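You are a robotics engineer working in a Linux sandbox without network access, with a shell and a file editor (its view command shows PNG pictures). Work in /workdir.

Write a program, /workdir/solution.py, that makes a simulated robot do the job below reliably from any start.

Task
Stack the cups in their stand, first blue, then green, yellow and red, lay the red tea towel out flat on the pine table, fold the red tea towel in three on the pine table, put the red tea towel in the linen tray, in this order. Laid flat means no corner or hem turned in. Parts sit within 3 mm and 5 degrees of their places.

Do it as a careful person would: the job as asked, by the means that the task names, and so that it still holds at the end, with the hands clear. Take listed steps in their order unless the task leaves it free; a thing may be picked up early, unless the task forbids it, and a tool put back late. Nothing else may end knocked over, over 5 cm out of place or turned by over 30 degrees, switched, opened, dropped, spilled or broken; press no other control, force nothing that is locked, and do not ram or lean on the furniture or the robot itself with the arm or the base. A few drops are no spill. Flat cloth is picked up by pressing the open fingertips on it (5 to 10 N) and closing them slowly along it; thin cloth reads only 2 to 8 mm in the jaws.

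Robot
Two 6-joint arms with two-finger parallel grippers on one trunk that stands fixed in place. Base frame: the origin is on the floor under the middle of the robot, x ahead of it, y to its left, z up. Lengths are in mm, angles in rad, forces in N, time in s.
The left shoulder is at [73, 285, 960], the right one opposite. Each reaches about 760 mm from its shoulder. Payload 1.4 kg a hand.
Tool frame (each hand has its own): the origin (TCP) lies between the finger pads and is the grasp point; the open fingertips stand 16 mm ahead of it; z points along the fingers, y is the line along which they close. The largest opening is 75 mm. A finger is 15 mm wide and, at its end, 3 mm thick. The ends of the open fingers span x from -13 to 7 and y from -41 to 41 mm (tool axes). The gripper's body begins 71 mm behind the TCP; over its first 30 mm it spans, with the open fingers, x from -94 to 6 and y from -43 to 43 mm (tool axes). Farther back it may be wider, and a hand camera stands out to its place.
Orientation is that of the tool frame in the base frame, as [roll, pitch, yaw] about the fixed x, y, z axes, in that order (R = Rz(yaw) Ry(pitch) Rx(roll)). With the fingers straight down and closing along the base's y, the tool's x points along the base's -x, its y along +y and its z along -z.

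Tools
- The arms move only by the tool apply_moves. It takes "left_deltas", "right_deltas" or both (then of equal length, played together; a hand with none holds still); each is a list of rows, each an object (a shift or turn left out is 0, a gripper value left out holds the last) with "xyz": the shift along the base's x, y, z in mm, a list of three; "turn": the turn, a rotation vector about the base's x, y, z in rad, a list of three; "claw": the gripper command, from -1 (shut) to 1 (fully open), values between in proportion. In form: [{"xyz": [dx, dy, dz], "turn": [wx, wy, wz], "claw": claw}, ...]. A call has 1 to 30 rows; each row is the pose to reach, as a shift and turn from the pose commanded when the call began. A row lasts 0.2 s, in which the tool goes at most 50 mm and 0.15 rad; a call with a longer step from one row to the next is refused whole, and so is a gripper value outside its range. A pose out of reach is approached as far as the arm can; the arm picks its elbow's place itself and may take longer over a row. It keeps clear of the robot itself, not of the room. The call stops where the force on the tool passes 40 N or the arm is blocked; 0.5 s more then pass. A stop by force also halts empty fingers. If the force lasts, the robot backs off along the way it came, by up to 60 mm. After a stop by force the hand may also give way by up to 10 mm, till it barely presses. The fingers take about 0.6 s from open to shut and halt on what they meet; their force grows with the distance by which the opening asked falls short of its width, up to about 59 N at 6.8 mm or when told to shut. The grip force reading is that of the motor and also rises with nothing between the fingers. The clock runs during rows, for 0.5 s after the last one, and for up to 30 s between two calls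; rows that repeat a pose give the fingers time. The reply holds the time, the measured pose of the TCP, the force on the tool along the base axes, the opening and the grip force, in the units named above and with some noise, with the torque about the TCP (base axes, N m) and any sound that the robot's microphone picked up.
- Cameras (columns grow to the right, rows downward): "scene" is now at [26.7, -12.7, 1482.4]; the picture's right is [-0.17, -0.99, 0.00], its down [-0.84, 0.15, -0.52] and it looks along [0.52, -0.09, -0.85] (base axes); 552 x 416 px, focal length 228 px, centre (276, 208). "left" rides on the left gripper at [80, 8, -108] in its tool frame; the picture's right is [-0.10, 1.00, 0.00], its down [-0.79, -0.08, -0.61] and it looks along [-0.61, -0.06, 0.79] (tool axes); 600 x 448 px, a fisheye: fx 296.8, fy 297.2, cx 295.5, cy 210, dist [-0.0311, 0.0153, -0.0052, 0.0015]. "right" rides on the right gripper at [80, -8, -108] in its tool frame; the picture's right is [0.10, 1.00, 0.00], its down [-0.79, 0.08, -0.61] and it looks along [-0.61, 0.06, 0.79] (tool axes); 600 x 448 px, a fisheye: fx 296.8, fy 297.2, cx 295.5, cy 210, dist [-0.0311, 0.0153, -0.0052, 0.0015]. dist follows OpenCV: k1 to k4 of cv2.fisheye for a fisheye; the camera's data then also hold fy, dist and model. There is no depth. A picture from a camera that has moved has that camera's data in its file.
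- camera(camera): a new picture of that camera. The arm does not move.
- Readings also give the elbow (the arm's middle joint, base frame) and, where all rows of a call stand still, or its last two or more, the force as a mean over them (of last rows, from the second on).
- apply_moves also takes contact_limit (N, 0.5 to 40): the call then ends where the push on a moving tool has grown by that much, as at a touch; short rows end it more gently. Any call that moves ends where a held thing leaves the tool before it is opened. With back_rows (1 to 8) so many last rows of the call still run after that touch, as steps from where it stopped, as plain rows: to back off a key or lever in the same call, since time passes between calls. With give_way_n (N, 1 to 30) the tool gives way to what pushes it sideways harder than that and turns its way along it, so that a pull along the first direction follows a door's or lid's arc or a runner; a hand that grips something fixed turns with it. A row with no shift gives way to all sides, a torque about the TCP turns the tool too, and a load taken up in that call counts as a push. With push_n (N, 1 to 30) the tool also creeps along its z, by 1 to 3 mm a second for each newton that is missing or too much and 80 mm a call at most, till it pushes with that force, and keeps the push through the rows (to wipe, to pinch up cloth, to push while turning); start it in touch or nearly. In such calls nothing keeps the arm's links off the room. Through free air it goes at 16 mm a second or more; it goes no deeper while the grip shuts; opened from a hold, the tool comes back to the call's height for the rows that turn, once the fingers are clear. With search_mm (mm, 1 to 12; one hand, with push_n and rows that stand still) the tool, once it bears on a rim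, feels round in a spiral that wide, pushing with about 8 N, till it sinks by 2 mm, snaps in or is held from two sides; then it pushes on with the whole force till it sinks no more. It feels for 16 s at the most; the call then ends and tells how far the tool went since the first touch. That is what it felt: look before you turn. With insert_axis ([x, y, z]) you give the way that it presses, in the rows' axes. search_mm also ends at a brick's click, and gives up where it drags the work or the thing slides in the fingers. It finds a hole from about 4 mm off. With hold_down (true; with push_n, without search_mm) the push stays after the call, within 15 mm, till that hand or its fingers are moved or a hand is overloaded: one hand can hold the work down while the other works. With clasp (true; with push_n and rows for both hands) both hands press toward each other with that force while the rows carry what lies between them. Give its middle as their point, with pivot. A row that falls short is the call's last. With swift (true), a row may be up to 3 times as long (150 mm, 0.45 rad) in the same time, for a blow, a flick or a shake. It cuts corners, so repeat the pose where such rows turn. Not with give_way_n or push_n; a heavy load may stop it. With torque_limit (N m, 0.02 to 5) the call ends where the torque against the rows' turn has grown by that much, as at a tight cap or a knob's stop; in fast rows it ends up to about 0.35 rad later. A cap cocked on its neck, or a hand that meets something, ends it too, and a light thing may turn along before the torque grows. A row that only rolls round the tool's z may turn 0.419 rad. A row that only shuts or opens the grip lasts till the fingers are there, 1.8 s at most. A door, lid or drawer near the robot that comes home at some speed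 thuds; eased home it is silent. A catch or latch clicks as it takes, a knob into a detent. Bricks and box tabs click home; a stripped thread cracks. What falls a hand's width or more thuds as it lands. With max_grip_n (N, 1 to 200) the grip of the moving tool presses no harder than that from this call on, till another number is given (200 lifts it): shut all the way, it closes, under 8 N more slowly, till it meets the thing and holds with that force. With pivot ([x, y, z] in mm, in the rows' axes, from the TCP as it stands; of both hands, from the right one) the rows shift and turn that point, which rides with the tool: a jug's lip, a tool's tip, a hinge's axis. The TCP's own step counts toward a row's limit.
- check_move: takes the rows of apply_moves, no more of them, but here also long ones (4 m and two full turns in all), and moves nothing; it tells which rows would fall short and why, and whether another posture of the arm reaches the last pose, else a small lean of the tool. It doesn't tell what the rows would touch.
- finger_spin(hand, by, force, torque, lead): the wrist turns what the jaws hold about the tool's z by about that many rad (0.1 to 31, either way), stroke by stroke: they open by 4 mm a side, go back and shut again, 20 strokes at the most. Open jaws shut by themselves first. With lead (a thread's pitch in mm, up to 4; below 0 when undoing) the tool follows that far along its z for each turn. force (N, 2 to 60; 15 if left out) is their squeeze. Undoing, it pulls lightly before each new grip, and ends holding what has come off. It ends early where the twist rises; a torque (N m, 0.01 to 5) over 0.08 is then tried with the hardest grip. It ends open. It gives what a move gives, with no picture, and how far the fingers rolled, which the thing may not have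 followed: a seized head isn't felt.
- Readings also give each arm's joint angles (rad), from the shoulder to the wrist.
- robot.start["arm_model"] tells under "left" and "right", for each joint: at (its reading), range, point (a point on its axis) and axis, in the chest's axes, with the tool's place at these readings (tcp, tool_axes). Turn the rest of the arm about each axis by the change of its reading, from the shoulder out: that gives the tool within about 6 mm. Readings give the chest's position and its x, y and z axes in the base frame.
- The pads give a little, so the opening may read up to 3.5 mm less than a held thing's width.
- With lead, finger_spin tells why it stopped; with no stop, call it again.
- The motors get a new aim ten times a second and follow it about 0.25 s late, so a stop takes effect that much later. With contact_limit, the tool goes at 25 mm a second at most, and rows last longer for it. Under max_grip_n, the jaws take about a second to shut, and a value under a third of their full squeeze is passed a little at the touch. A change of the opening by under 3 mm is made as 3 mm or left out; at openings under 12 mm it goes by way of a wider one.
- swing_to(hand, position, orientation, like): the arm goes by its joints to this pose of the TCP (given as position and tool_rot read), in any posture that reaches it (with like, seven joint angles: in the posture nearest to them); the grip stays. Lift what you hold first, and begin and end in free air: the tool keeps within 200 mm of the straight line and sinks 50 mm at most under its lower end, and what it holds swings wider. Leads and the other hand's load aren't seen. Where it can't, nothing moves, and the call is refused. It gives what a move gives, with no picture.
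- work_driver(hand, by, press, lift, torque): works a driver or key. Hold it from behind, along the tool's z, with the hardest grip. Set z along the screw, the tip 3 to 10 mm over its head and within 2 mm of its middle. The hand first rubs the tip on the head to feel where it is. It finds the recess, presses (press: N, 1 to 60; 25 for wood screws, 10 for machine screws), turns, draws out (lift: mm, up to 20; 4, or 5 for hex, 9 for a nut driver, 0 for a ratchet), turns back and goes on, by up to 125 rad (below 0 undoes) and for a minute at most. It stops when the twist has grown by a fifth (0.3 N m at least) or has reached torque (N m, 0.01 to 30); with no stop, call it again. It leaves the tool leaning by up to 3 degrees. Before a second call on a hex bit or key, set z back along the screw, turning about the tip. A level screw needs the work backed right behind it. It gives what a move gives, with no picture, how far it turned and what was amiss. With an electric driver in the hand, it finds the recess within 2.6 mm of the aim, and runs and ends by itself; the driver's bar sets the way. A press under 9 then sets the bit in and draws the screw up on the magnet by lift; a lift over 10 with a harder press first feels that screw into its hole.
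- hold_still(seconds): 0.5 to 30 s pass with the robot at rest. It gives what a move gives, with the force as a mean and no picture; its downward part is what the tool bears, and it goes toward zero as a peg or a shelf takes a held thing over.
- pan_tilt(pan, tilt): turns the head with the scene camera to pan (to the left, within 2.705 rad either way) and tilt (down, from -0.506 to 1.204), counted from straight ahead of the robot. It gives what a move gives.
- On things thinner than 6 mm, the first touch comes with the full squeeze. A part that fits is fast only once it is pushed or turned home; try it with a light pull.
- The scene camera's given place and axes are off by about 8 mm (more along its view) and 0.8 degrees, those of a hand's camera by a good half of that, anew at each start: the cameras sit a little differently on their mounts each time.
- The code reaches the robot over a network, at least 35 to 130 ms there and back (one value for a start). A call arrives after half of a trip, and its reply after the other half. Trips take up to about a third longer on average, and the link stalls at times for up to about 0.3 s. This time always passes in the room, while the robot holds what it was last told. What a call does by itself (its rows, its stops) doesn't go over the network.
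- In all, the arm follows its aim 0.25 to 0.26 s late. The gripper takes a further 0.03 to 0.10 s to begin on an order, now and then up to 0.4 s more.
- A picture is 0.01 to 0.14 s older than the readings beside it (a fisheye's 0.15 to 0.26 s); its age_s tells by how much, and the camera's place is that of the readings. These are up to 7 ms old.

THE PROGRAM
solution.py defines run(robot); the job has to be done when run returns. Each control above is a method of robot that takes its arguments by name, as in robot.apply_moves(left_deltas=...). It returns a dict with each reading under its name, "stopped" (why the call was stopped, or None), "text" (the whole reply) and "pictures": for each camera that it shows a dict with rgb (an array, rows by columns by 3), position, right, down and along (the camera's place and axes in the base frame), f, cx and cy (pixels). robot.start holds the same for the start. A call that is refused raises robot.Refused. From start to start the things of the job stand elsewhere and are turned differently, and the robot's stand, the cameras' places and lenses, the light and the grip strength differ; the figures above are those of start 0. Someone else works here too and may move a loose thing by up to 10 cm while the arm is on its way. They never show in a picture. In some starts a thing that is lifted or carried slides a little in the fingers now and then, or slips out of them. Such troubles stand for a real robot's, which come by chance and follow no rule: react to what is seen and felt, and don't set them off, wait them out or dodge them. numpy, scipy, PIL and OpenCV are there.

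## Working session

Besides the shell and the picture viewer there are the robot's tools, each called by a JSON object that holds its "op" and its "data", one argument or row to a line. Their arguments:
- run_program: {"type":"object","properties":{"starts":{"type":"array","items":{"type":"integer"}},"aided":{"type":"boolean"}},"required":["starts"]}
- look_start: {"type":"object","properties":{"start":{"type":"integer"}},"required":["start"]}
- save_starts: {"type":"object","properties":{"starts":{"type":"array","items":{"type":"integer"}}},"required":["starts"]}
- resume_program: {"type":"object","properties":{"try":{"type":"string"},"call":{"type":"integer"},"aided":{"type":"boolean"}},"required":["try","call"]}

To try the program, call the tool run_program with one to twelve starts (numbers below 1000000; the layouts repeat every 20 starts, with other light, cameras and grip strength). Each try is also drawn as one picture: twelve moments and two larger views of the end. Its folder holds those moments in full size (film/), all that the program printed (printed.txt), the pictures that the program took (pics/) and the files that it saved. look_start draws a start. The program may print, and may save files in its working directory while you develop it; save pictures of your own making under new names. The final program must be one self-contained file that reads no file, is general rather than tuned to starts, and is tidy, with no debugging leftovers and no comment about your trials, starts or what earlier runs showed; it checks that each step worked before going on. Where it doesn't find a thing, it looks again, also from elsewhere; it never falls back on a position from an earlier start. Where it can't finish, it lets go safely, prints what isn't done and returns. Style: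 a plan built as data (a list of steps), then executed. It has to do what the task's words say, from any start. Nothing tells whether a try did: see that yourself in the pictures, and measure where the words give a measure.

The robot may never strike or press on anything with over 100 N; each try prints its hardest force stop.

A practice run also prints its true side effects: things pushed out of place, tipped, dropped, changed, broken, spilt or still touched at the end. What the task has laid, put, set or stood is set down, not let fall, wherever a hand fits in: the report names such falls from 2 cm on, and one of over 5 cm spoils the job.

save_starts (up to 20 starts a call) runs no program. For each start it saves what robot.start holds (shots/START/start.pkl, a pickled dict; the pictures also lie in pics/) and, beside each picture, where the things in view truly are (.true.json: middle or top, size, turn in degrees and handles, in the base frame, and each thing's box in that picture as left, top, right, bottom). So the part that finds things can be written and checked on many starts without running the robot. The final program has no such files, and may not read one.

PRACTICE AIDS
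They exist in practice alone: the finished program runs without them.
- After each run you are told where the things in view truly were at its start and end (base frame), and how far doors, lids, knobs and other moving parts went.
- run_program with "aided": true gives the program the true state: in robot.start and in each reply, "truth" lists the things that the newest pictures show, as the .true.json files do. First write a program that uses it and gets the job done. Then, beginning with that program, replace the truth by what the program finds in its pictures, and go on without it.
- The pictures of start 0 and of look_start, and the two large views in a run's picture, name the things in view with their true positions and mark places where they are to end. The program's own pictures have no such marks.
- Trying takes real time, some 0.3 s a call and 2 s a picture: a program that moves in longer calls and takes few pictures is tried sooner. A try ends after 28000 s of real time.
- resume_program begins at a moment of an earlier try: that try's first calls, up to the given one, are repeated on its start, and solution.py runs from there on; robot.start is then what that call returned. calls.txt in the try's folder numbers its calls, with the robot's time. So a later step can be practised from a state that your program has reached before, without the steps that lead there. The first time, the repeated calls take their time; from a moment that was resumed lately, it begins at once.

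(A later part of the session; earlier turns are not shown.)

View /workdir/view/m.png

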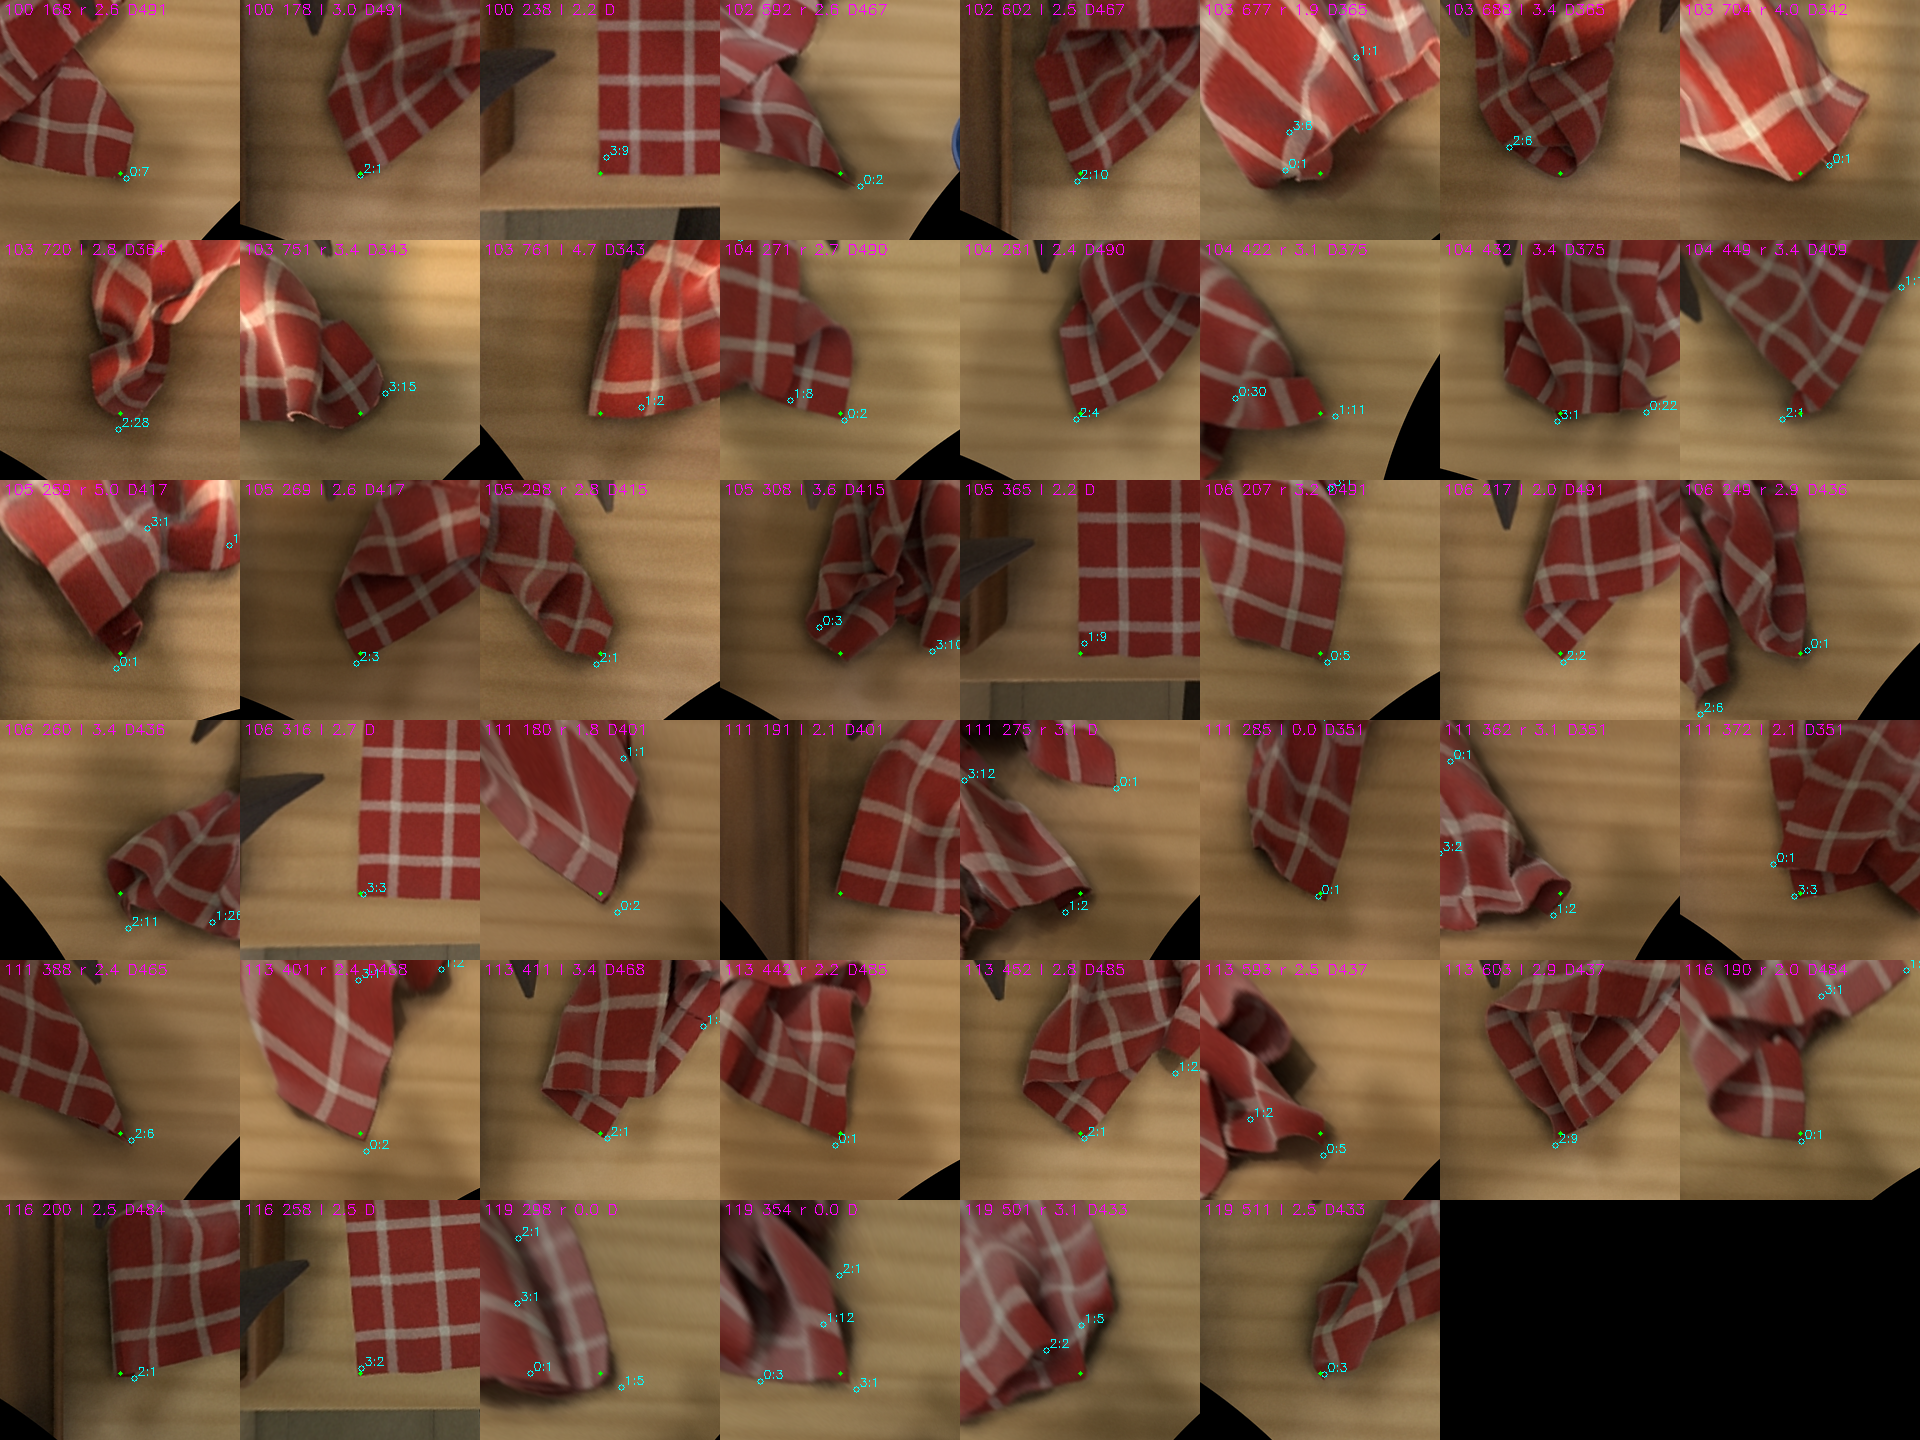

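```bash
cd /workdir && ls && wc -l src/* && cat dev/build.sh && cat dev/e14.py && cat dev/harness.py
```

```text
__pycache__
dev
pics
runs
shots
solution.py
src
src_bak_030
src_bak_031
start0
view
   146 src/a_geometry.py
   176 src/b_view.py
   239 src/c_calibration.py
   423 src/d_things.py
   112 src/e_room.py
   173 src/f_motion.py
   161 src/g_worker.py
   323 src/h_cups.py
   223 src/i_pinching.py
    65 src/j_outline.py
   364 src/k_towel.py
    55 src/l_plan.py
  2460 total
#!/bin/bash
# build.sh experiment.py... : sources + harness + experiment
cd /workdir; cat src/[a-y]*.py dev/harness.py "$@" > solution.py; python3 -m py_compile solution.py && wc -l solution.py
def run(robot):
    spy,w=begin(robot); spy.limit=1150
    def f():
        plan=make_plan(w); undone=execute(plan); print('undone',undone)
        if len(undone)>3 and w.room and w.room.stand and w.room.tray: print('undone',execute(plan[5:]))
    guarded(spy,f)

import pickle as _pk, os as _os, copy as _copy, sys as _sys, traceback as _tb
np.set_printoptions(precision=2,suppress=True,linewidth=200)
SPY=[None]
def _plain(x):
    if isinstance(x,(Body,Slab)): return (type(x).__name__,{k:_plain(v) for k,v in x.__dict__.items()})
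    if isinstance(x,dict): return {k:_plain(v) for k,v in x.items()}
    return _copy.deepcopy(x)
def _unplain(x):
    if isinstance(x,tuple) and len(x)==2 and isinstance(x[0],str) and x[0] in('Body','Slab','Cup'): return globals()[x[0]](**x[1])
    if isinstance(x,dict): return {k:_unplain(v) for k,v in x.items()}
    return x
class Spy:
    """dev only: records every call, and the worker's state after it"""
    def __init__(s,robot):
        s._r=robot; s.start=robot.start; s.Refused=robot.Refused; s.log=open('log.pk2','wb'); _pk.dump((0,'start',{},robot.start),s.log); s.limit=1e9; s.n=0; s.truth=robot.start.get('truth'); s.w=None; s.states={}; s.extra={}
        SPY[0]=s; s.file=open('trace.txt','w'); s.clock=0
    def snap(s):
        w=s.w
        if w is None or w.room is None: return
        s.states[s.n]=dict(cal=_plain(w.rig.calibration.__dict__),arms={h:_plain({k:v for k,v in a.__dict__.items() if k!='calibration'}) for h,a in w.arms.items()},
            room=_plain({k:v for k,v in w.room.__dict__.items() if k not in('grid','heap')}),heap=tuple(i.astype(np.int16) for i in np.nonzero(w.room.heap))+(w.room.heap[w.room.heap>0].astype(np.uint8),),extra=_plain(s.extra))
    def __getattr__(s,name):
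        f=getattr(s._r,name)
        def call(**kw):
            s.snap(); s.n+=1
            
            if s.clock>s.limit: raise KeyboardInterrupt
            r=f(**kw); _pk.dump((s.n,name,kw,r),s.log); s.clock=r.get('clock',s.clock)
            if r.get('truth') and r.get('pictures'): s.truth=r['truth']
            if r.get('stopped'): trace('[stopped]',r['stopped'][:150])
            return r
        return call
    def save(s):
        s.snap(); s.log.close(); _pk.dump(s.states,open('states.pkl','wb')); s.file.close()
        if s.w and s.w.room: _pk.dump((s.w.rig.calibration.__dict__,s.w.room.table.__dict__),open('cal2.pkl','wb'))
def begin(robot,run=None,call=None):
    spy=Spy(robot)
    if run: spy.start=_pk.load(open('/workdir/runs/013_start12/log.pkl','rb'))[0][2] if 'left_position' not in robot.start else robot.start
    w=spy.w=Worker(spy)
    if run:
        st=_pk.load(open('/workdir/runs/%s/states.pkl'%run,'rb'))[call]; spy.n=call; spy.extra=_unplain(st['extra'])
        w.rig.calibration.__dict__.update(st['cal'])
        for h in HANDS: w.arms[h].__dict__.update(st['arms'][h])
        room=_unplain(st['room']); w.room=Room(room['table']); w.room.__dict__.update(room); w.room.heap[st['heap'][:2]]=st['heap'][2]
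    return spy,w
def guarded(spy,f):
    try: f()
    except Failure as e: print('FAIL',e); trace('FAIL',e)
    except KeyboardInterrupt: print('TIME LIMIT'); trace('FAIL','time limit')
    except Exception: print(_tb.format_exc()[-1500:])
    finally:
        import resource; trace('END','MB',resource.getrusage(resource.RUSAGE_SELF).ru_maxrss//1024,'cpu',resource.getrusage(resource.RUSAGE_SELF).ru_utime); spy.save()
def T(name): return [t for t in SPY[0].truth or [] if name in t['name']]
def err(rig,h):
    a=rig.arms[h]; p,R=a.pose; g,G=a.pose_at(a.goal)
    return 'pos %s err %s rot %s F %s open %.1f'%(p.round(1),(p-g).round(1),np.degrees(turn_of(R@G.T)).round(1),a.force,a.opening)
def _dots(im,px,col,s=1,o=(0,0),r=1):
    for u in (np.asarray(px).reshape(-1,2)-o+.5)*s-.5:
        if np.all(np.abs(u)<5000): cv2.circle(im,tuple(np.round(u*8).astype(int)),int(r*8),col,-1,cv2.LINE_AA,3)
def _b(b): return '%s y%.0f t%.1f m%.2f'%(b.position.round(1),np.degrees(b.yaw),np.degrees(b.tilt),b.match)
def trace(tag,*a):
    n=SPY[0].n if SPY[0] else 0
    views=[x for x in a if isinstance(x,View)]
    print(n,'%.0fs'%SPY[0].clock,tag,*[_b(x) if isinstance(x,Body) else (str(x.round(1)).replace('\n','') if isinstance(x,np.ndarray) else round(x,2) if isinstance(x,float) else x) for x in a if not isinstance(x,View)],file=SPY[0].file,flush=True)
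    if views and tag in('see','both'):
        v=views[0]; im=cv2.resize(v.rgb[...,::-1],None,fx=2,fy=2,interpolation=cv2.INTER_CUBIC); B=[x for x in a if isinstance(x,Body)]
        _dots(im,outline(v,B[1].world(CUP_BODY),40)[1],(255,255,255),2); _dots(im,v.project(B[1].world(HANDLE_LINE)),(255,0,255),2); _dots(im,v.project(B[1].world(CUP_MOUTH[::3])),(255,255,0),2)
        if tag=='both': _dots(im,v.project(B[3].world(wire_points(np.arange(151,0,-10.)))),(255,0,255),2); _dots(im,v.project(B[3].world(STAND_DISC[:48:2])),(255,0,0),2)
        cv2.imwrite('t%03d_%s.jpg'%(n,tag),im[:600,200:1000])
START=int((_os.getcwd().split('start')[-1]).split('_')[0]) if 'start' in _os.getcwd() else int(_os.environ.get('V',0))
FAKE='fake' in _sys.argv[0]
def truth_text():
    t=T('towel') if SPY[0] else None
    if not t: return ''
    t=t[0]; c=np.array(t['own_corners'],float)
    return 'TRUE %.2f top %d %s sides %s'%(t['lies_open'],t['top_z'],str(c.round().astype(int).tolist()).replace(' ',''),length(c-np.roll(c,-1,0)).round().astype(int))
```

```bash
cd /workdir && cat src/a_geometry.py src/b_view.py src/e_room.py src/f_motion.py
```

```text
"""Stack four cups in their stand, then spread, fold and put away a tea towel.

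Lengths are in mm and angles in rad. "World" poses are the robot's readings corrected by a
calibration that the program makes against the table at the start of the job.
"""
from dataclasses import dataclass, field, replace
from functools import lru_cache, partial, wraps
from itertools import combinations, product
from typing import Callable, NamedTuple

import cv2
import numpy as np
from scipy import ndimage
from scipy.optimize import least_squares
from scipy.spatial.distance import cdist
from scipy.spatial.transform import Rotation

HANDS = ("left", "right")
UP = np.array([0.0, 0.0, 1.0])
deg = np.radians


class Failure(Exception):
    """A step could not be done."""


class Slip(Failure):
    """A thing was not where it was thought to be, or did not stay in the fingers; worth another try."""


# ---------------------------------------------------------------- geometry

def rot(vector):
    return cv2.Rodrigues(np.asarray(vector, float))[0]


def rot_z(angle):
    return rot([0.0, 0.0, angle])


def turn_of(matrix):
    return Rotation.from_matrix(matrix).as_rotvec()


def wrap(angle):
    return (angle + np.pi) % (2 * np.pi) - np.pi


def unit(vector):
    vector = np.asarray(vector, float)
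    return vector / (np.linalg.norm(vector, axis=-1, keepdims=True) + 1e-12)


def length(vector):
    return np.linalg.norm(vector, axis=-1)


def level(vector):
    return np.asarray(vector, float) * [1, 1, 0]


def heading(angle):
    return np.array([np.cos(angle), np.sin(angle), 0.0])


def bearing(vector):
    return float(np.arctan2(vector[1], vector[0]))


def at_height(point, z):
    return np.array([point[0], point[1], z], float)


def tool(yaw, lean=0.0):
    """Tool axes with the fingers down, swung by lean towards the heading yaw (camera behind)."""
    return rot_z(yaw) @ rot([0.0, -lean, 0.0]) @ np.diag([-1.0, 1.0, -1.0])


def between(a, b, share):
    """The pose that lies the given share of the way from pose a to pose b."""
    return a[0] + share * (b[0] - a[0]), rot(share * turn_of(b[1] @ a[1].T)) @ a[1]


# ---------------------------------------------------------------- arm kinematics

SHOULDER = {"left": np.array([60.0, 300.0, 960.0]), "right": np.array([60.0, -300.0, 960.0])}
SHOULDER_OUT, UPPER_ARM, FOREARM, FOREARM_BEND = 20.0, 264.0, 252.2, 0.2402
WRIST, HAND_ALONG, HAND_ACROSS = 73.9, 166.4, 44.0
JOINT_LOW = np.array([-2.58, -1.536, 0.42, -1.536, -1.536, -2.059])
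JOINT_HIGH = np.array([2.58, 2.059, 3.054, 1.536, 1.536, 2.059])
JOINT_FRICTION = np.array([0.0067, 0.012, 0.012, 0.010, 0.007, 0.006])
SHOULDER_PLAY = 0.0027


def chain(hand, q):
    """Points on the six joint axes, those axes, and the tool's position and axes."""
    out, side = heading(q[0]), heading(q[0] + np.pi / 2)

    def link(angle):
        return np.sin(angle) * out + np.cos(angle) * UP

    pitch = q[1] + q[2] + q[3]
    shoulder = SHOULDER[hand] + SHOULDER_OUT * out
    elbow = shoulder + UPPER_ARM * link(q[1])
    wrist = elbow + FOREARM * link(q[1] + q[2] - FOREARM_BEND)
    centre = wrist + WRIST * link(pitch)
    level = link(pitch + np.pi / 2)
    z = np.cos(q[4]) * link(pitch) + np.sin(q[4]) * side
    across = np.cos(q[4]) * side - np.sin(q[4]) * link(pitch)
    x = np.cos(q[5]) * level + np.sin(q[5]) * across
    y = np.cos(q[5]) * across - np.sin(q[5]) * level
    points = np.array([SHOULDER[hand], shoulder, elbow, wrist, centre, centre])
    axes = np.array([UP, side, side, side, -level, z])
    return points, axes, centre + HAND_ALONG * z + HAND_ACROSS * x, np.array([x, y, z]).T


def forward(hand, q):
    return chain(hand, q)[2:]


def jacobian(hand, q):
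    points, axes, position, _ = chain(hand, q)
    return np.vstack([np.cross(axes, position - points).T, axes.T])


def inverse(hand, position, axes):
    """Joint angles for a tool pose; past the arm's reach the elbow angle runs out of range."""
    centre = position - HAND_ALONG * axes[:, 2] - HAND_ACROSS * axes[:, 0] - SHOULDER[hand]
    yaw = bearing(centre)
    x, _, z = (rot_z(-yaw) @ axes).T
    pitch = np.arctan2(z[0], z[2]) % (2 * np.pi)
    out = np.hypot(centre[0], centre[1]) - SHOULDER_OUT - WRIST * np.sin(pitch)
    up = centre[2] - WRIST * np.cos(pitch)
    cosine = (out ** 2 + up ** 2 - UPPER_ARM ** 2 - FOREARM ** 2) / (2 * UPPER_ARM * FOREARM)
    bend = np.arccos(np.clip(cosine, -1, 1))
    lift = np.arctan2(out, up) - np.arctan2(FOREARM * np.sin(bend), UPPER_ARM + FOREARM * np.cos(bend))
    level = np.array([np.cos(pitch), 0.0, -np.sin(pitch)])
    swing = np.arcsin(np.clip(z[1], -1, 1))
    across = np.array([-z[1] * np.sin(pitch), np.cos(swing), -z[1] * np.cos(pitch)])
    elbow = bend + FOREARM_BEND
    return np.array([yaw, lift, elbow - max(cosine - 1, 0), pitch - lift - elbow, swing,
                     np.arctan2(x @ across, x @ level)])


def joint_margin(q):
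    return float(min((q - JOINT_LOW).min(), (JOINT_HIGH - q).min()))


# ---------------------------------------------------------------- pictures

WOOD_CHROMA = np.array([0.215, 0.375])
FINGER_TIP = np.array([5.0, 39.3, 16.0])


def sample(image, pixels, outside=0.0):
    """Bilinear samples of an image at pixel positions of any shape."""
    flat = np.nan_to_num(np.asarray(pixels, np.float32), nan=-9.0).reshape(-1, 2)
    padded = np.resize(flat, (-(-len(flat) // 1024), 1024, 2))
    values = cv2.remap(image, np.clip(padded, -9, 3000), None, cv2.INTER_LINEAR,
                       borderValue=(outside,) * 4)
    return values.reshape(-1, *image.shape[2:])[:len(flat)].reshape(pixels.shape[:-1] + image.shape[2:])


def blur(image, sigma):
    return cv2.GaussianBlur(image, (0, 0), sigma)


def ramp(values, low, high):
    return np.clip((values - low) / (high - low), 0, 1).astype(np.float32)


class View:
    """One picture, with the pose of its camera in the world."""

    def __init__(self, name, picture, arm=None):
        self.name, self.picture = name, picture
        if arm:
            self.q, self.opening, self.tool, self.read_tool = arm.q, arm.opening, arm.pose, arm.reading
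        self.fisheye = picture.get("model") == "fisheye"
        self.focal = np.array([picture["f"], picture.get("fy", picture["f"])], float)
        self.centre = np.array([picture["cx"], picture["cy"]], float)
        u, _, vt = np.linalg.svd(np.array([picture[k] for k in ("right", "down", "along")], float).T)
        self.given = np.array(picture["position"], float), u @ vt
        self.position, self.axes = self.given
        self.rgb = np.asarray(picture["rgb"])
        logs = np.log(blur(self.rgb.astype(np.float32), 0.6) + 8)
        self.light = logs.mean(2)
        self.chroma = np.dstack([logs[..., 0] - logs[..., 1], logs[..., 1] - logs[..., 2]])
        self.derived = {}
        self.clear = self.lens()

    def lens(self):
        """1 where the lens shows anything."""
        rim = 1.045 * self.focal[0] if self.fisheye else np.inf
        return (length(self.pixel_grid() - self.centre) < rim).astype(np.float32)

    def pixel_grid(self):
        return np.dstack(np.meshgrid(*map(np.arange, self.light.shape[::-1]))).astype(np.float32)

    def bent(self, angle):
        square, k = angle * angle, self.picture["dist"]
        return angle * (1 + square * (k[0] + square * (k[1] + square * (k[2] + square * k[3]))))

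    def project(self, points):
        local = (np.asarray(points, float) - self.position) @ self.axes
        if not self.fisheye:
            return self.centre + self.focal * local[..., :2] / np.maximum(local[..., 2:], 1.0)
        radius = length(local[..., :2])[..., None] + 1e-9
        return self.centre + self.focal * self.bent(np.arctan2(radius, local[..., 2:])) * local[..., :2] / radius

    def own_rays(self, pixels):
        """Unit rays through pixels, in the camera's axes."""
        flat = (np.asarray(pixels, float) - self.centre) / self.focal
        depth = np.ones(flat.shape[:-1] + (1,))
        if self.fisheye:
            radius = length(flat)[..., None] + 1e-9
            angle = radius.copy()
            for _ in range(4):
                angle += radius - self.bent(angle)
            flat, depth = flat / radius * np.sin(angle), np.cos(angle)
        return unit(np.concatenate([flat, depth], -1))

    def rays(self, pixels):
        return self.own_rays(pixels) @ self.axes.T

    def on_plane(self, pixels, z):
        rays = self.rays(pixels)
        return self.position + rays * (z - self.position[2]) / np.minimum(rays[..., 2:], -1e-3)

    def look(self, image, points, outside=0.0):
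        return sample(image, self.project(points), outside)

    def sees(self, points):
        return self.look(self.clear, points) > 0.99

    def features(self):
        return np.dstack([0.7 * self.light, 1.5 * self.chroma])

    def normals(self, points, outward):
        """Pixels of outline points and the outline's unit normals there, pointing outward.

        outward holds two world vectors for each point: the tangent, and a way out of the shape."""
        pixels = self.project(points)
        tangent = unit(self.project(points + outward[:, 0]) - pixels)
        normal = np.c_[-tangent[:, 1], tangent[:, 0]]
        away = ((self.project(points + outward[:, 1]) - pixels) * normal).sum(1)
        return pixels, normal * np.where(away < 0, -1, 1)[:, None]

    def cover(self, points, grow=0):
        """Mask of the convex hull of world points."""
        mask = np.zeros(self.light.shape, np.uint8)
        pixels = np.clip(self.project(points.reshape(-1, 3)), -2000, 2000)
        cv2.fillConvexPoly(mask, cv2.convexHull(np.round(pixels * 8).astype(np.int32)), 1, shift=3)
        return cv2.dilate(mask, np.ones((2 * grow + 1,) * 2, np.uint8)) > 0

    def mask_gripper(self, position, axes):
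        """Marks the pixels that this camera's own hand covers."""
        self.clear = self.lens()
        for part in gripper_parts(self.opening)[:5]:
            self.clear[self.cover(position + lattice(part, 15.0) @ axes.T, 3)] = 0


def derived(make):
    """Lets a view keep the last two images that were made from it."""
    @wraps(make)
    def image(view, *options):
        if (make, options) not in view.derived:
            view.derived = dict([*view.derived.items(), ((make, options), make(view, *options).astype(np.float32))][-2:])
        return view.derived[make, options]
    return image


def box(xs, ys, zs):
    return np.array([[x, y, z] for x in xs for y in ys for z in zs], float)


def lattice(corners, step):
    """Points at most a step apart on all lines between the corners of a convex part."""
    lines = [np.linspace(a, b, int(length(a - b) / step) + 2) for a, b in combinations(corners, 2)]
    return np.vstack(lines)


def gripper_parts(opening):
    """Corners of the hand's convex parts in tool axes: fingers, palm, wrist, camera and its stalk."""
    tip = np.array([[7, 0, 16], [7, 3, 16], [-3, 0, 16], [-3, 3, 16], [8, 0, -8], [7, 9, -8], [-26, 0, -8], [-26, 6, -8]])
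    root = np.array([[8, 0, -8], [7, 9, -8], [-26, 0, -8], [-26, 6, -8], [9, 0, -66], [9, 27, -58], [8, 20, -36],
                     [-92, 0, -54], [-92, 24, -54]])
    fingers = [(part + [0, opening / 2, 0]) * [1, side, 1] for part in (tip, root) for side in (1, -1)]
    return fingers + [box((6, -94), (-45, 45), (-66, -88)), box((-14, -128), (-45, 45), (-140, -215)),
                      box((-14, -93), (-32, 32), (-85, -140)),
                      np.array([[x, y, z] for x, z in ((91, -107), (102, -123), (84, -140), (68, -119)) for y in (-22, 22)]),
                      box((-14, 75), (-12, 12), (-121, -129))]


def strongest_step(profiles, offsets, sharpness=0.3):
    """Where each sampled profile of edge strength peaks, and how strongly."""
    index = (profiles * np.exp(-sharpness * (offsets / offsets[-1]) ** 2)).argmax(1)
    inside = (index > 0) & (index < len(offsets) - 1)
    return offsets[index], profiles[np.arange(len(index)), index] * inside


def finger_tip_pixels(views):
    """Pixels of the open fingertips, from pictures with differing backgrounds; None if unclear."""
    view = views[0]
    light = np.max([np.log(blur(v.rgb.astype(np.float32), 0.7).max(2) + 8) for v in views], 0)
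    position, axes = view.tool
    shifts = np.dstack(np.meshgrid(*[np.arange(-14, 14.1, 0.5)] * 2)).reshape(-1, 1, 2)
    found = []
    for side in (1, -1):
        outline = np.array([[-9, -1.2, 0], [0, -1.2, 0], [0, 1.2, 0], [-2, 7.5, -17]]) * [1, side, 1]
        tip = FINGER_TIP * [1, side, 1]
        corners = view.project(position + (tip + outline) @ axes.T)
        points, normals = [], []
        for a, b, count in zip(corners, corners[1:], (10, 8, 10)):
            points += [a + (b - a) * t for t in np.linspace(0.15, 0.85, count)]
            normals += [unit([b[1] - a[1], a[0] - b[0]]) * side] * count
        points, normals = np.array(points) + shifts, 1.5 * np.array(normals)
        score = np.clip(sample(light, points + normals) - sample(light, points - normals), -0.2, 1.5).mean(1)
        if score.max() < 0.15:
            return None
        found.append(view.project(position + axes @ tip) + shifts[score.argmax(), 0])
    return np.array(found)


# ---------------------------------------------------------------- free space

CELL, HEAP_TOP = 4.0, 84.0
MOUNT_FRONT, MOUNT_TOP, ROOM_LEFT = 140.0, 925.0, 660.0
CUP_HULL = np.vstack([rings(((12, 0), (22, 0), (27, 7), (27, 46), (14, 46)), 36), HANDLE_LINE + [2.5, 0, 2.5]])


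@lru_cache(maxsize=None)
def hand_points(opening):
    """Points all over the hand, in tool axes."""
    points = np.vstack([lattice(part, 10.0) for part in gripper_parts(opening)])
    return points[np.unique(np.round(points / 5), axis=0, return_index=True)[1]]


def carried(pose, points):
    return pose[0] + points @ pose[1].T


def cloth_mask(view):
    """1 where the picture shows red things, the towel's pale stripes included."""
    red = cv2.morphologyEx((redness(view) > 0.2).astype(np.float32), cv2.MORPH_OPEN, np.ones((2, 2), np.uint8))
    size = 15 if view.fisheye else 7
    return cv2.morphologyEx(red, cv2.MORPH_CLOSE, cv2.getStructuringElement(cv2.MORPH_ELLIPSE, (size, size)))


class Room:
    """Where the things on the table are, and the space that they leave for the hands.

    cups holds the loose cups; stacked tells, for those in the stand, the gap that the handle is in."""

    def __init__(self, table):
        self.table, self.board, self.tray, self.stand = table, None, None, None
        self.cups, self.stacked = {}, {}
        self.grid = Slab(np.array([450.0, 0.0]), 0.0, np.array([500.0, 850.0]), TABLE_Z).grid(CELL)
        self.heap = np.zeros(self.grid.shape[:2])

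    def seat(self, gap, height):
        """A cup on the stand's axis with its handle in the given gap between the wires."""
        return Body(at_height(self.stand.position, TABLE_Z + height), rot_z(self.stand.yaw + gap * np.pi / 2))

    def pile(self):
        return {colour: self.seat(gap, seat_height(storey)) for storey, (colour, gap) in enumerate(self.stacked.items())}

    def all_cups(self):
        return {**self.cups, **self.pile()}

    def move_stand(self, stand):
        """Takes over a new place of the stand, unless it only repeats what closer looks have shown."""
        old = self.stand or stand
        turn = wrap(4 * (stand.yaw - old.yaw)) / 4
        moved = length(level(stand.position - old.position)) > 7 or abs(turn) > deg(10)
        self.stand = Body(stand.position, rot_z(old.yaw + turn)) if moved else old

    def cells(self, points):
        index = np.round((points[..., :2] - self.grid[0, 0, :2]) / CELL).astype(int)
        return tuple(np.moveaxis(np.clip(index, 0, np.array(self.heap.shape) - 1), -1, 0))

    def floor(self, points):
        """Height of the table, the board or the tray's floor under points."""
        on_board, in_tray = (slab is not None and slab.outside(points) < 0 for slab in (self.board, self.tray))
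        return np.where(on_board, BOARD_TOP, np.where(in_tray, TRAY_FLOOR, TABLE_Z))

    def heights(self, without=(), margin=8.0, wary=False):
        """Map of how high things stand, each widened by the margin; with wary, wherever the stand
        may have been moved to counts as taken."""
        heights = np.where(self.table.outside(self.grid) < 0, self.floor(self.grid), 0.0)
        heights[self.table.local(self.grid)[..., 0] > TABLE_HALF[0] + 10] = 2000
        heights[self.grid[..., 1] > ROOM_LEFT] = 2000
        heights[(self.grid[..., 0] < MOUNT_FRONT) & (np.abs(self.grid[..., 1]) < 400)] = MOUNT_TOP
        if self.tray and "tray" not in without:
            outside = self.tray.outside(self.grid)
            heights[outside < 6] = np.where(outside > -14, TRAY_TOP, TRAY_FLOOR)[outside < 6]
        if "towel" not in without:
            heights = np.maximum(heights, np.where(self.heap > 0, TABLE_Z + self.heap, 0))
        solids = [cup.world(CUP_HULL) for colour, cup in self.cups.items() if colour not in without]
        if self.stand and "stand" not in without:
            solids += [cup.world(CUP_HULL) for cup in self.pile().values()]
            near = length(level(self.grid - self.stand.position)) < (STAND_RADIUS + 100 if wary else STAND_RADIUS - 2)
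            heights[near] = np.maximum(heights[near], TABLE_Z + max(STAND_HEIGHT, seat_height(len(self.stacked)) + 7))
        for points in solids:
            np.maximum.at(heights, self.cells(points), points[:, 2])
        reach = int(round(margin / CELL))
        return cv2.dilate(heights, cv2.getStructuringElement(cv2.MORPH_ELLIPSE, (2 * reach + 1,) * 2))

    def clearance(self, heights, points):
        """How far the points stay above everything."""
        return float((points[..., 2] - heights[self.cells(points)]).min())

    def find_heap(self, views):
        """Carves the towel's heap out of the views, as a map of heights."""
        layers, on_table = np.arange(4.0, HEAP_TOP, 8.0), self.table.outside(self.grid) < 30
        red, seen = np.zeros((2, len(layers), on_table.sum()))
        for view in views:
            clear, cloth = clear_of(view, [cup.world(CUP_HULL) for cup in self.all_cups().values()]), cloth_mask(view)
            for index, height in enumerate(layers):
                pixels = view.project(self.grid[on_table] + height * UP)
                shown = sample(clear, pixels) > 0.99
                red[index] += shown * sample(cloth, pixels)
                seen[index] += shown
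        self.heap[:] = 0
        self.heap[on_table] = (((red > 0.8 * seen) & (seen >= 2)) * (layers[:, None] + 4)).max(0)
        self.heap *= largest(ndimage.binary_opening(self.heap > 0, iterations=2))


def largest(mask):
    """The largest connected part of a mask, its holes filled."""
    labels, count = ndimage.label(mask)
    if not count:
        return mask > 0
    return ndimage.binary_fill_holes(labels == 1 + np.bincount(labels.ravel())[1:].argmax())


# ---------------------------------------------------------------- motion

ROW_SHIFT, ROW_TURN, CALL_ROWS = 48.0, 0.145, 30


def reading(reply, hand):
    return (np.array(reply[hand + "_position"], float),
            Rotation.from_euler("xyz", reply[hand + "_tool_rot"]).as_matrix())


class Arm:
    """One arm's state. Joint angles are as read; poses are in the world."""

    def __init__(self, hand, reply, calibration):
        self.hand, self.calibration = hand, calibration
        self.aim = reading(reply, hand)
        self.lag = {1: JOINT_FRICTION.copy(), -1: -JOINT_FRICTION}
        self.claw = 1.0
        self.yaw = inverse(hand, *self.aim)[0]
        self.read(reply)
        self.goal = self.q

    def drag(self, motor, play):
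        """The arm follows the shoulder's upright joint only once the play in it is used up."""
        self.yaw = np.clip(self.yaw, motor - play, motor + play)

    def read(self, reply):
        self.reading = reading(reply, self.hand)
        self.q = inverse(self.hand, *self.reading)
        self.drag(self.q[0], SHOULDER_PLAY)
        self.q[0] = self.yaw
        self.opening = float(reply[self.hand + "_opening"])
        self.force = np.array(reply[self.hand + "_contact_force"], float)

    def pose_at(self, q):
        return self.calibration.pose(self.hand, q)

    @property
    def pose(self):
        return self.pose_at(self.q)

    def solve(self, pose):
        return self.calibration.readings(self.hand, pose)

    def reaches(self, pose, margin=0.03):
        return joint_margin(self.solve(pose)) > margin

    def line(self, poses, step):
        """Joint angles along straight lines through the poses, from where the arm was last sent."""
        track, last = [], self.pose_at(self.goal)
        for pose in poses:
            count = max(length(pose[0] - last[0]) / step, length(turn_of(pose[1] @ last[1].T)) * 250 / step)
            track += [self.solve(between(last, pose, t)) for t in np.linspace(0, 1, int(count) + 2)[1:]]
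            last = pose
        return track

    def aims(self, track):
        """Joint aims that make the joints follow the track in spite of their friction."""
        aims, at, way = [], self.q.copy(), np.zeros(6)
        lead = inverse(self.hand, *self.aim) - self.q
        for q in track:
            moves = np.abs(q - at) > 0.0006
            way = np.where(moves, np.sign(q - at), way)
            at = np.where(moves, q, at)
            lead = np.where(way > 0, self.lag[1], np.where(way < 0, self.lag[-1], lead))
            aims.append(np.clip(at + lead, JOINT_LOW - [0, 0, 0.1, 0, 0, 0] + 0.004, JOINT_HIGH - 0.004))
        return aims, way

    def learn(self, way):
        """Updates each joint's lag from where it came to rest."""
        lag = inverse(self.hand, *self.aim) - self.q
        for sign in (1, -1):
            change = np.where(way == sign, np.clip(lag - self.lag[sign], -0.015, 0.015), 0)
            self.lag[sign] = np.clip(self.lag[sign] + change, -0.06, 0.06)
            self.lag[-sign] = self.lag[-sign] + 0.5 * change
        middle = (self.lag[1] + self.lag[-1]) / 2
        half = np.clip((self.lag[1] - self.lag[-1]) / 2, 0.4 * JOINT_FRICTION, 2.2 * JOINT_FRICTION)
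        self.lag = {1: middle + half, -1: middle - half}


class Rig:
    """The robot: moves in world poses and takes calibrated pictures."""

    def __init__(self, robot):
        self.robot = robot
        self.calibration = Calibration()
        self.arms = {hand: Arm(hand, robot.start, self.calibration) for hand in HANDS}
        self.stopped = None

    def read(self, reply):
        for arm in self.arms.values():
            arm.read(reply)
        self.stopped = reply["stopped"]

    def look(self, name):
        picture = self.robot.camera(camera=name)["pictures"][name]
        return self.calibration.finish(View(name, picture, self.arms.get(name)))

    def send(self, aims, claws=None, **options):
        """Plays lists of joint aims, one list for each hand that moves. False if it was cut short."""
        count = max(map(len, aims.values()))
        poses = {h: [self.arms[h].aim] + [forward(h, a[min(i, len(a) - 1)]) for i in range(count)]
                 for h, a in aims.items()}
        rows = []
        for i in range(count):
            parts = max(max(length(p[i + 1][0] - p[i][0]) / ROW_SHIFT,
                            length(turn_of(p[i + 1][1] @ p[i][1].T)) / ROW_TURN) for p in poses.values())
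            for share in np.linspace(0, 1, int(parts) + 2)[1:]:
                rows.append({h: (between(p[i], p[i + 1], share),
                                 claws[h][min(i, len(claws[h]) - 1)] if claws and h in claws else None)
                             for h, p in poses.items()})
        for first in range(0, len(rows), CALL_ROWS):
            if not self.call(rows[first:first + CALL_ROWS], options):
                return False
        return True

    def call(self, rows, options):
        deltas = {}
        for hand in rows[0]:
            for row in rows:
                self.arms[hand].drag(inverse(hand, *row[hand][0])[0], JOINT_FRICTION[0])
            position, axes = self.arms[hand].aim
            deltas[hand + "_deltas"] = [
                {"xyz": (pose[0] - position).tolist(), "turn": turn_of(pose[1] @ axes.T).tolist(),
                 **({} if claw is None else {"claw": float(claw)})} for pose, claw in (row[hand] for row in rows)]
        self.read(self.robot.apply_moves(**deltas, **options))
        short = False
        for hand, (pose, claw) in rows[-1].items():
            arm = self.arms[hand]
            arm.aim, arm.claw = pose, arm.claw if claw is None else claw
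            short = short or np.abs(inverse(hand, *pose) - arm.q).max() > 0.2
        if self.stopped or short:
            for hand in rows[0]:
                self.resume(self.arms[hand])
        return not (self.stopped or short)

    def resume(self, arm):
        """After a stop the robot's own aim is unknown: a swing to where the arm is sets it anew."""
        position, axes = arm.reading
        arm.aim, arm.goal = (position, axes), arm.q
        stopped = self.stopped
        try:
            self.read(self.robot.swing_to(hand=arm.hand, position=position.tolist(),
                                          orientation=Rotation.from_matrix(axes).as_euler("xyz").tolist()))
        except self.robot.Refused:
            pass
        self.stopped = stopped

    def follow(self, tracks, claws=None, free=True):
        """Moves along joint tracks; free tells that nothing but friction holds the hands back."""
        planned = {hand: self.arms[hand].aims(track + track[-1:]) for hand, track in tracks.items()}
        for hand, track in tracks.items():
            self.arms[hand].goal = track[-1]
        done = self.send({hand: aims for hand, (aims, _) in planned.items()}, claws)
        if done and free:
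            for hand, (_, way) in planned.items():
                self.arms[hand].learn(way)
        return done

    def move(self, hand, *poses, step=28.0, claw=None, free=True):
        """Straight lines through the poses, step mm a row."""
        return self.follow({hand: self.arms[hand].line(poses, step)}, None if claw is None else {hand: [claw]}, free)

    def settle(self, hand, tolerance=1.2, tries=3):
        """Corrects what friction left between the arm and its goal."""
        arm = self.arms[hand]
        for _ in range(tries):
            (position, axes), (goal, goal_axes) = arm.pose, arm.pose_at(arm.goal)
            if length(position - goal) < tolerance and length(turn_of(axes @ goal_axes.T)) < 0.008 * tolerance:
                return
            self.follow({hand: [arm.goal]})
```

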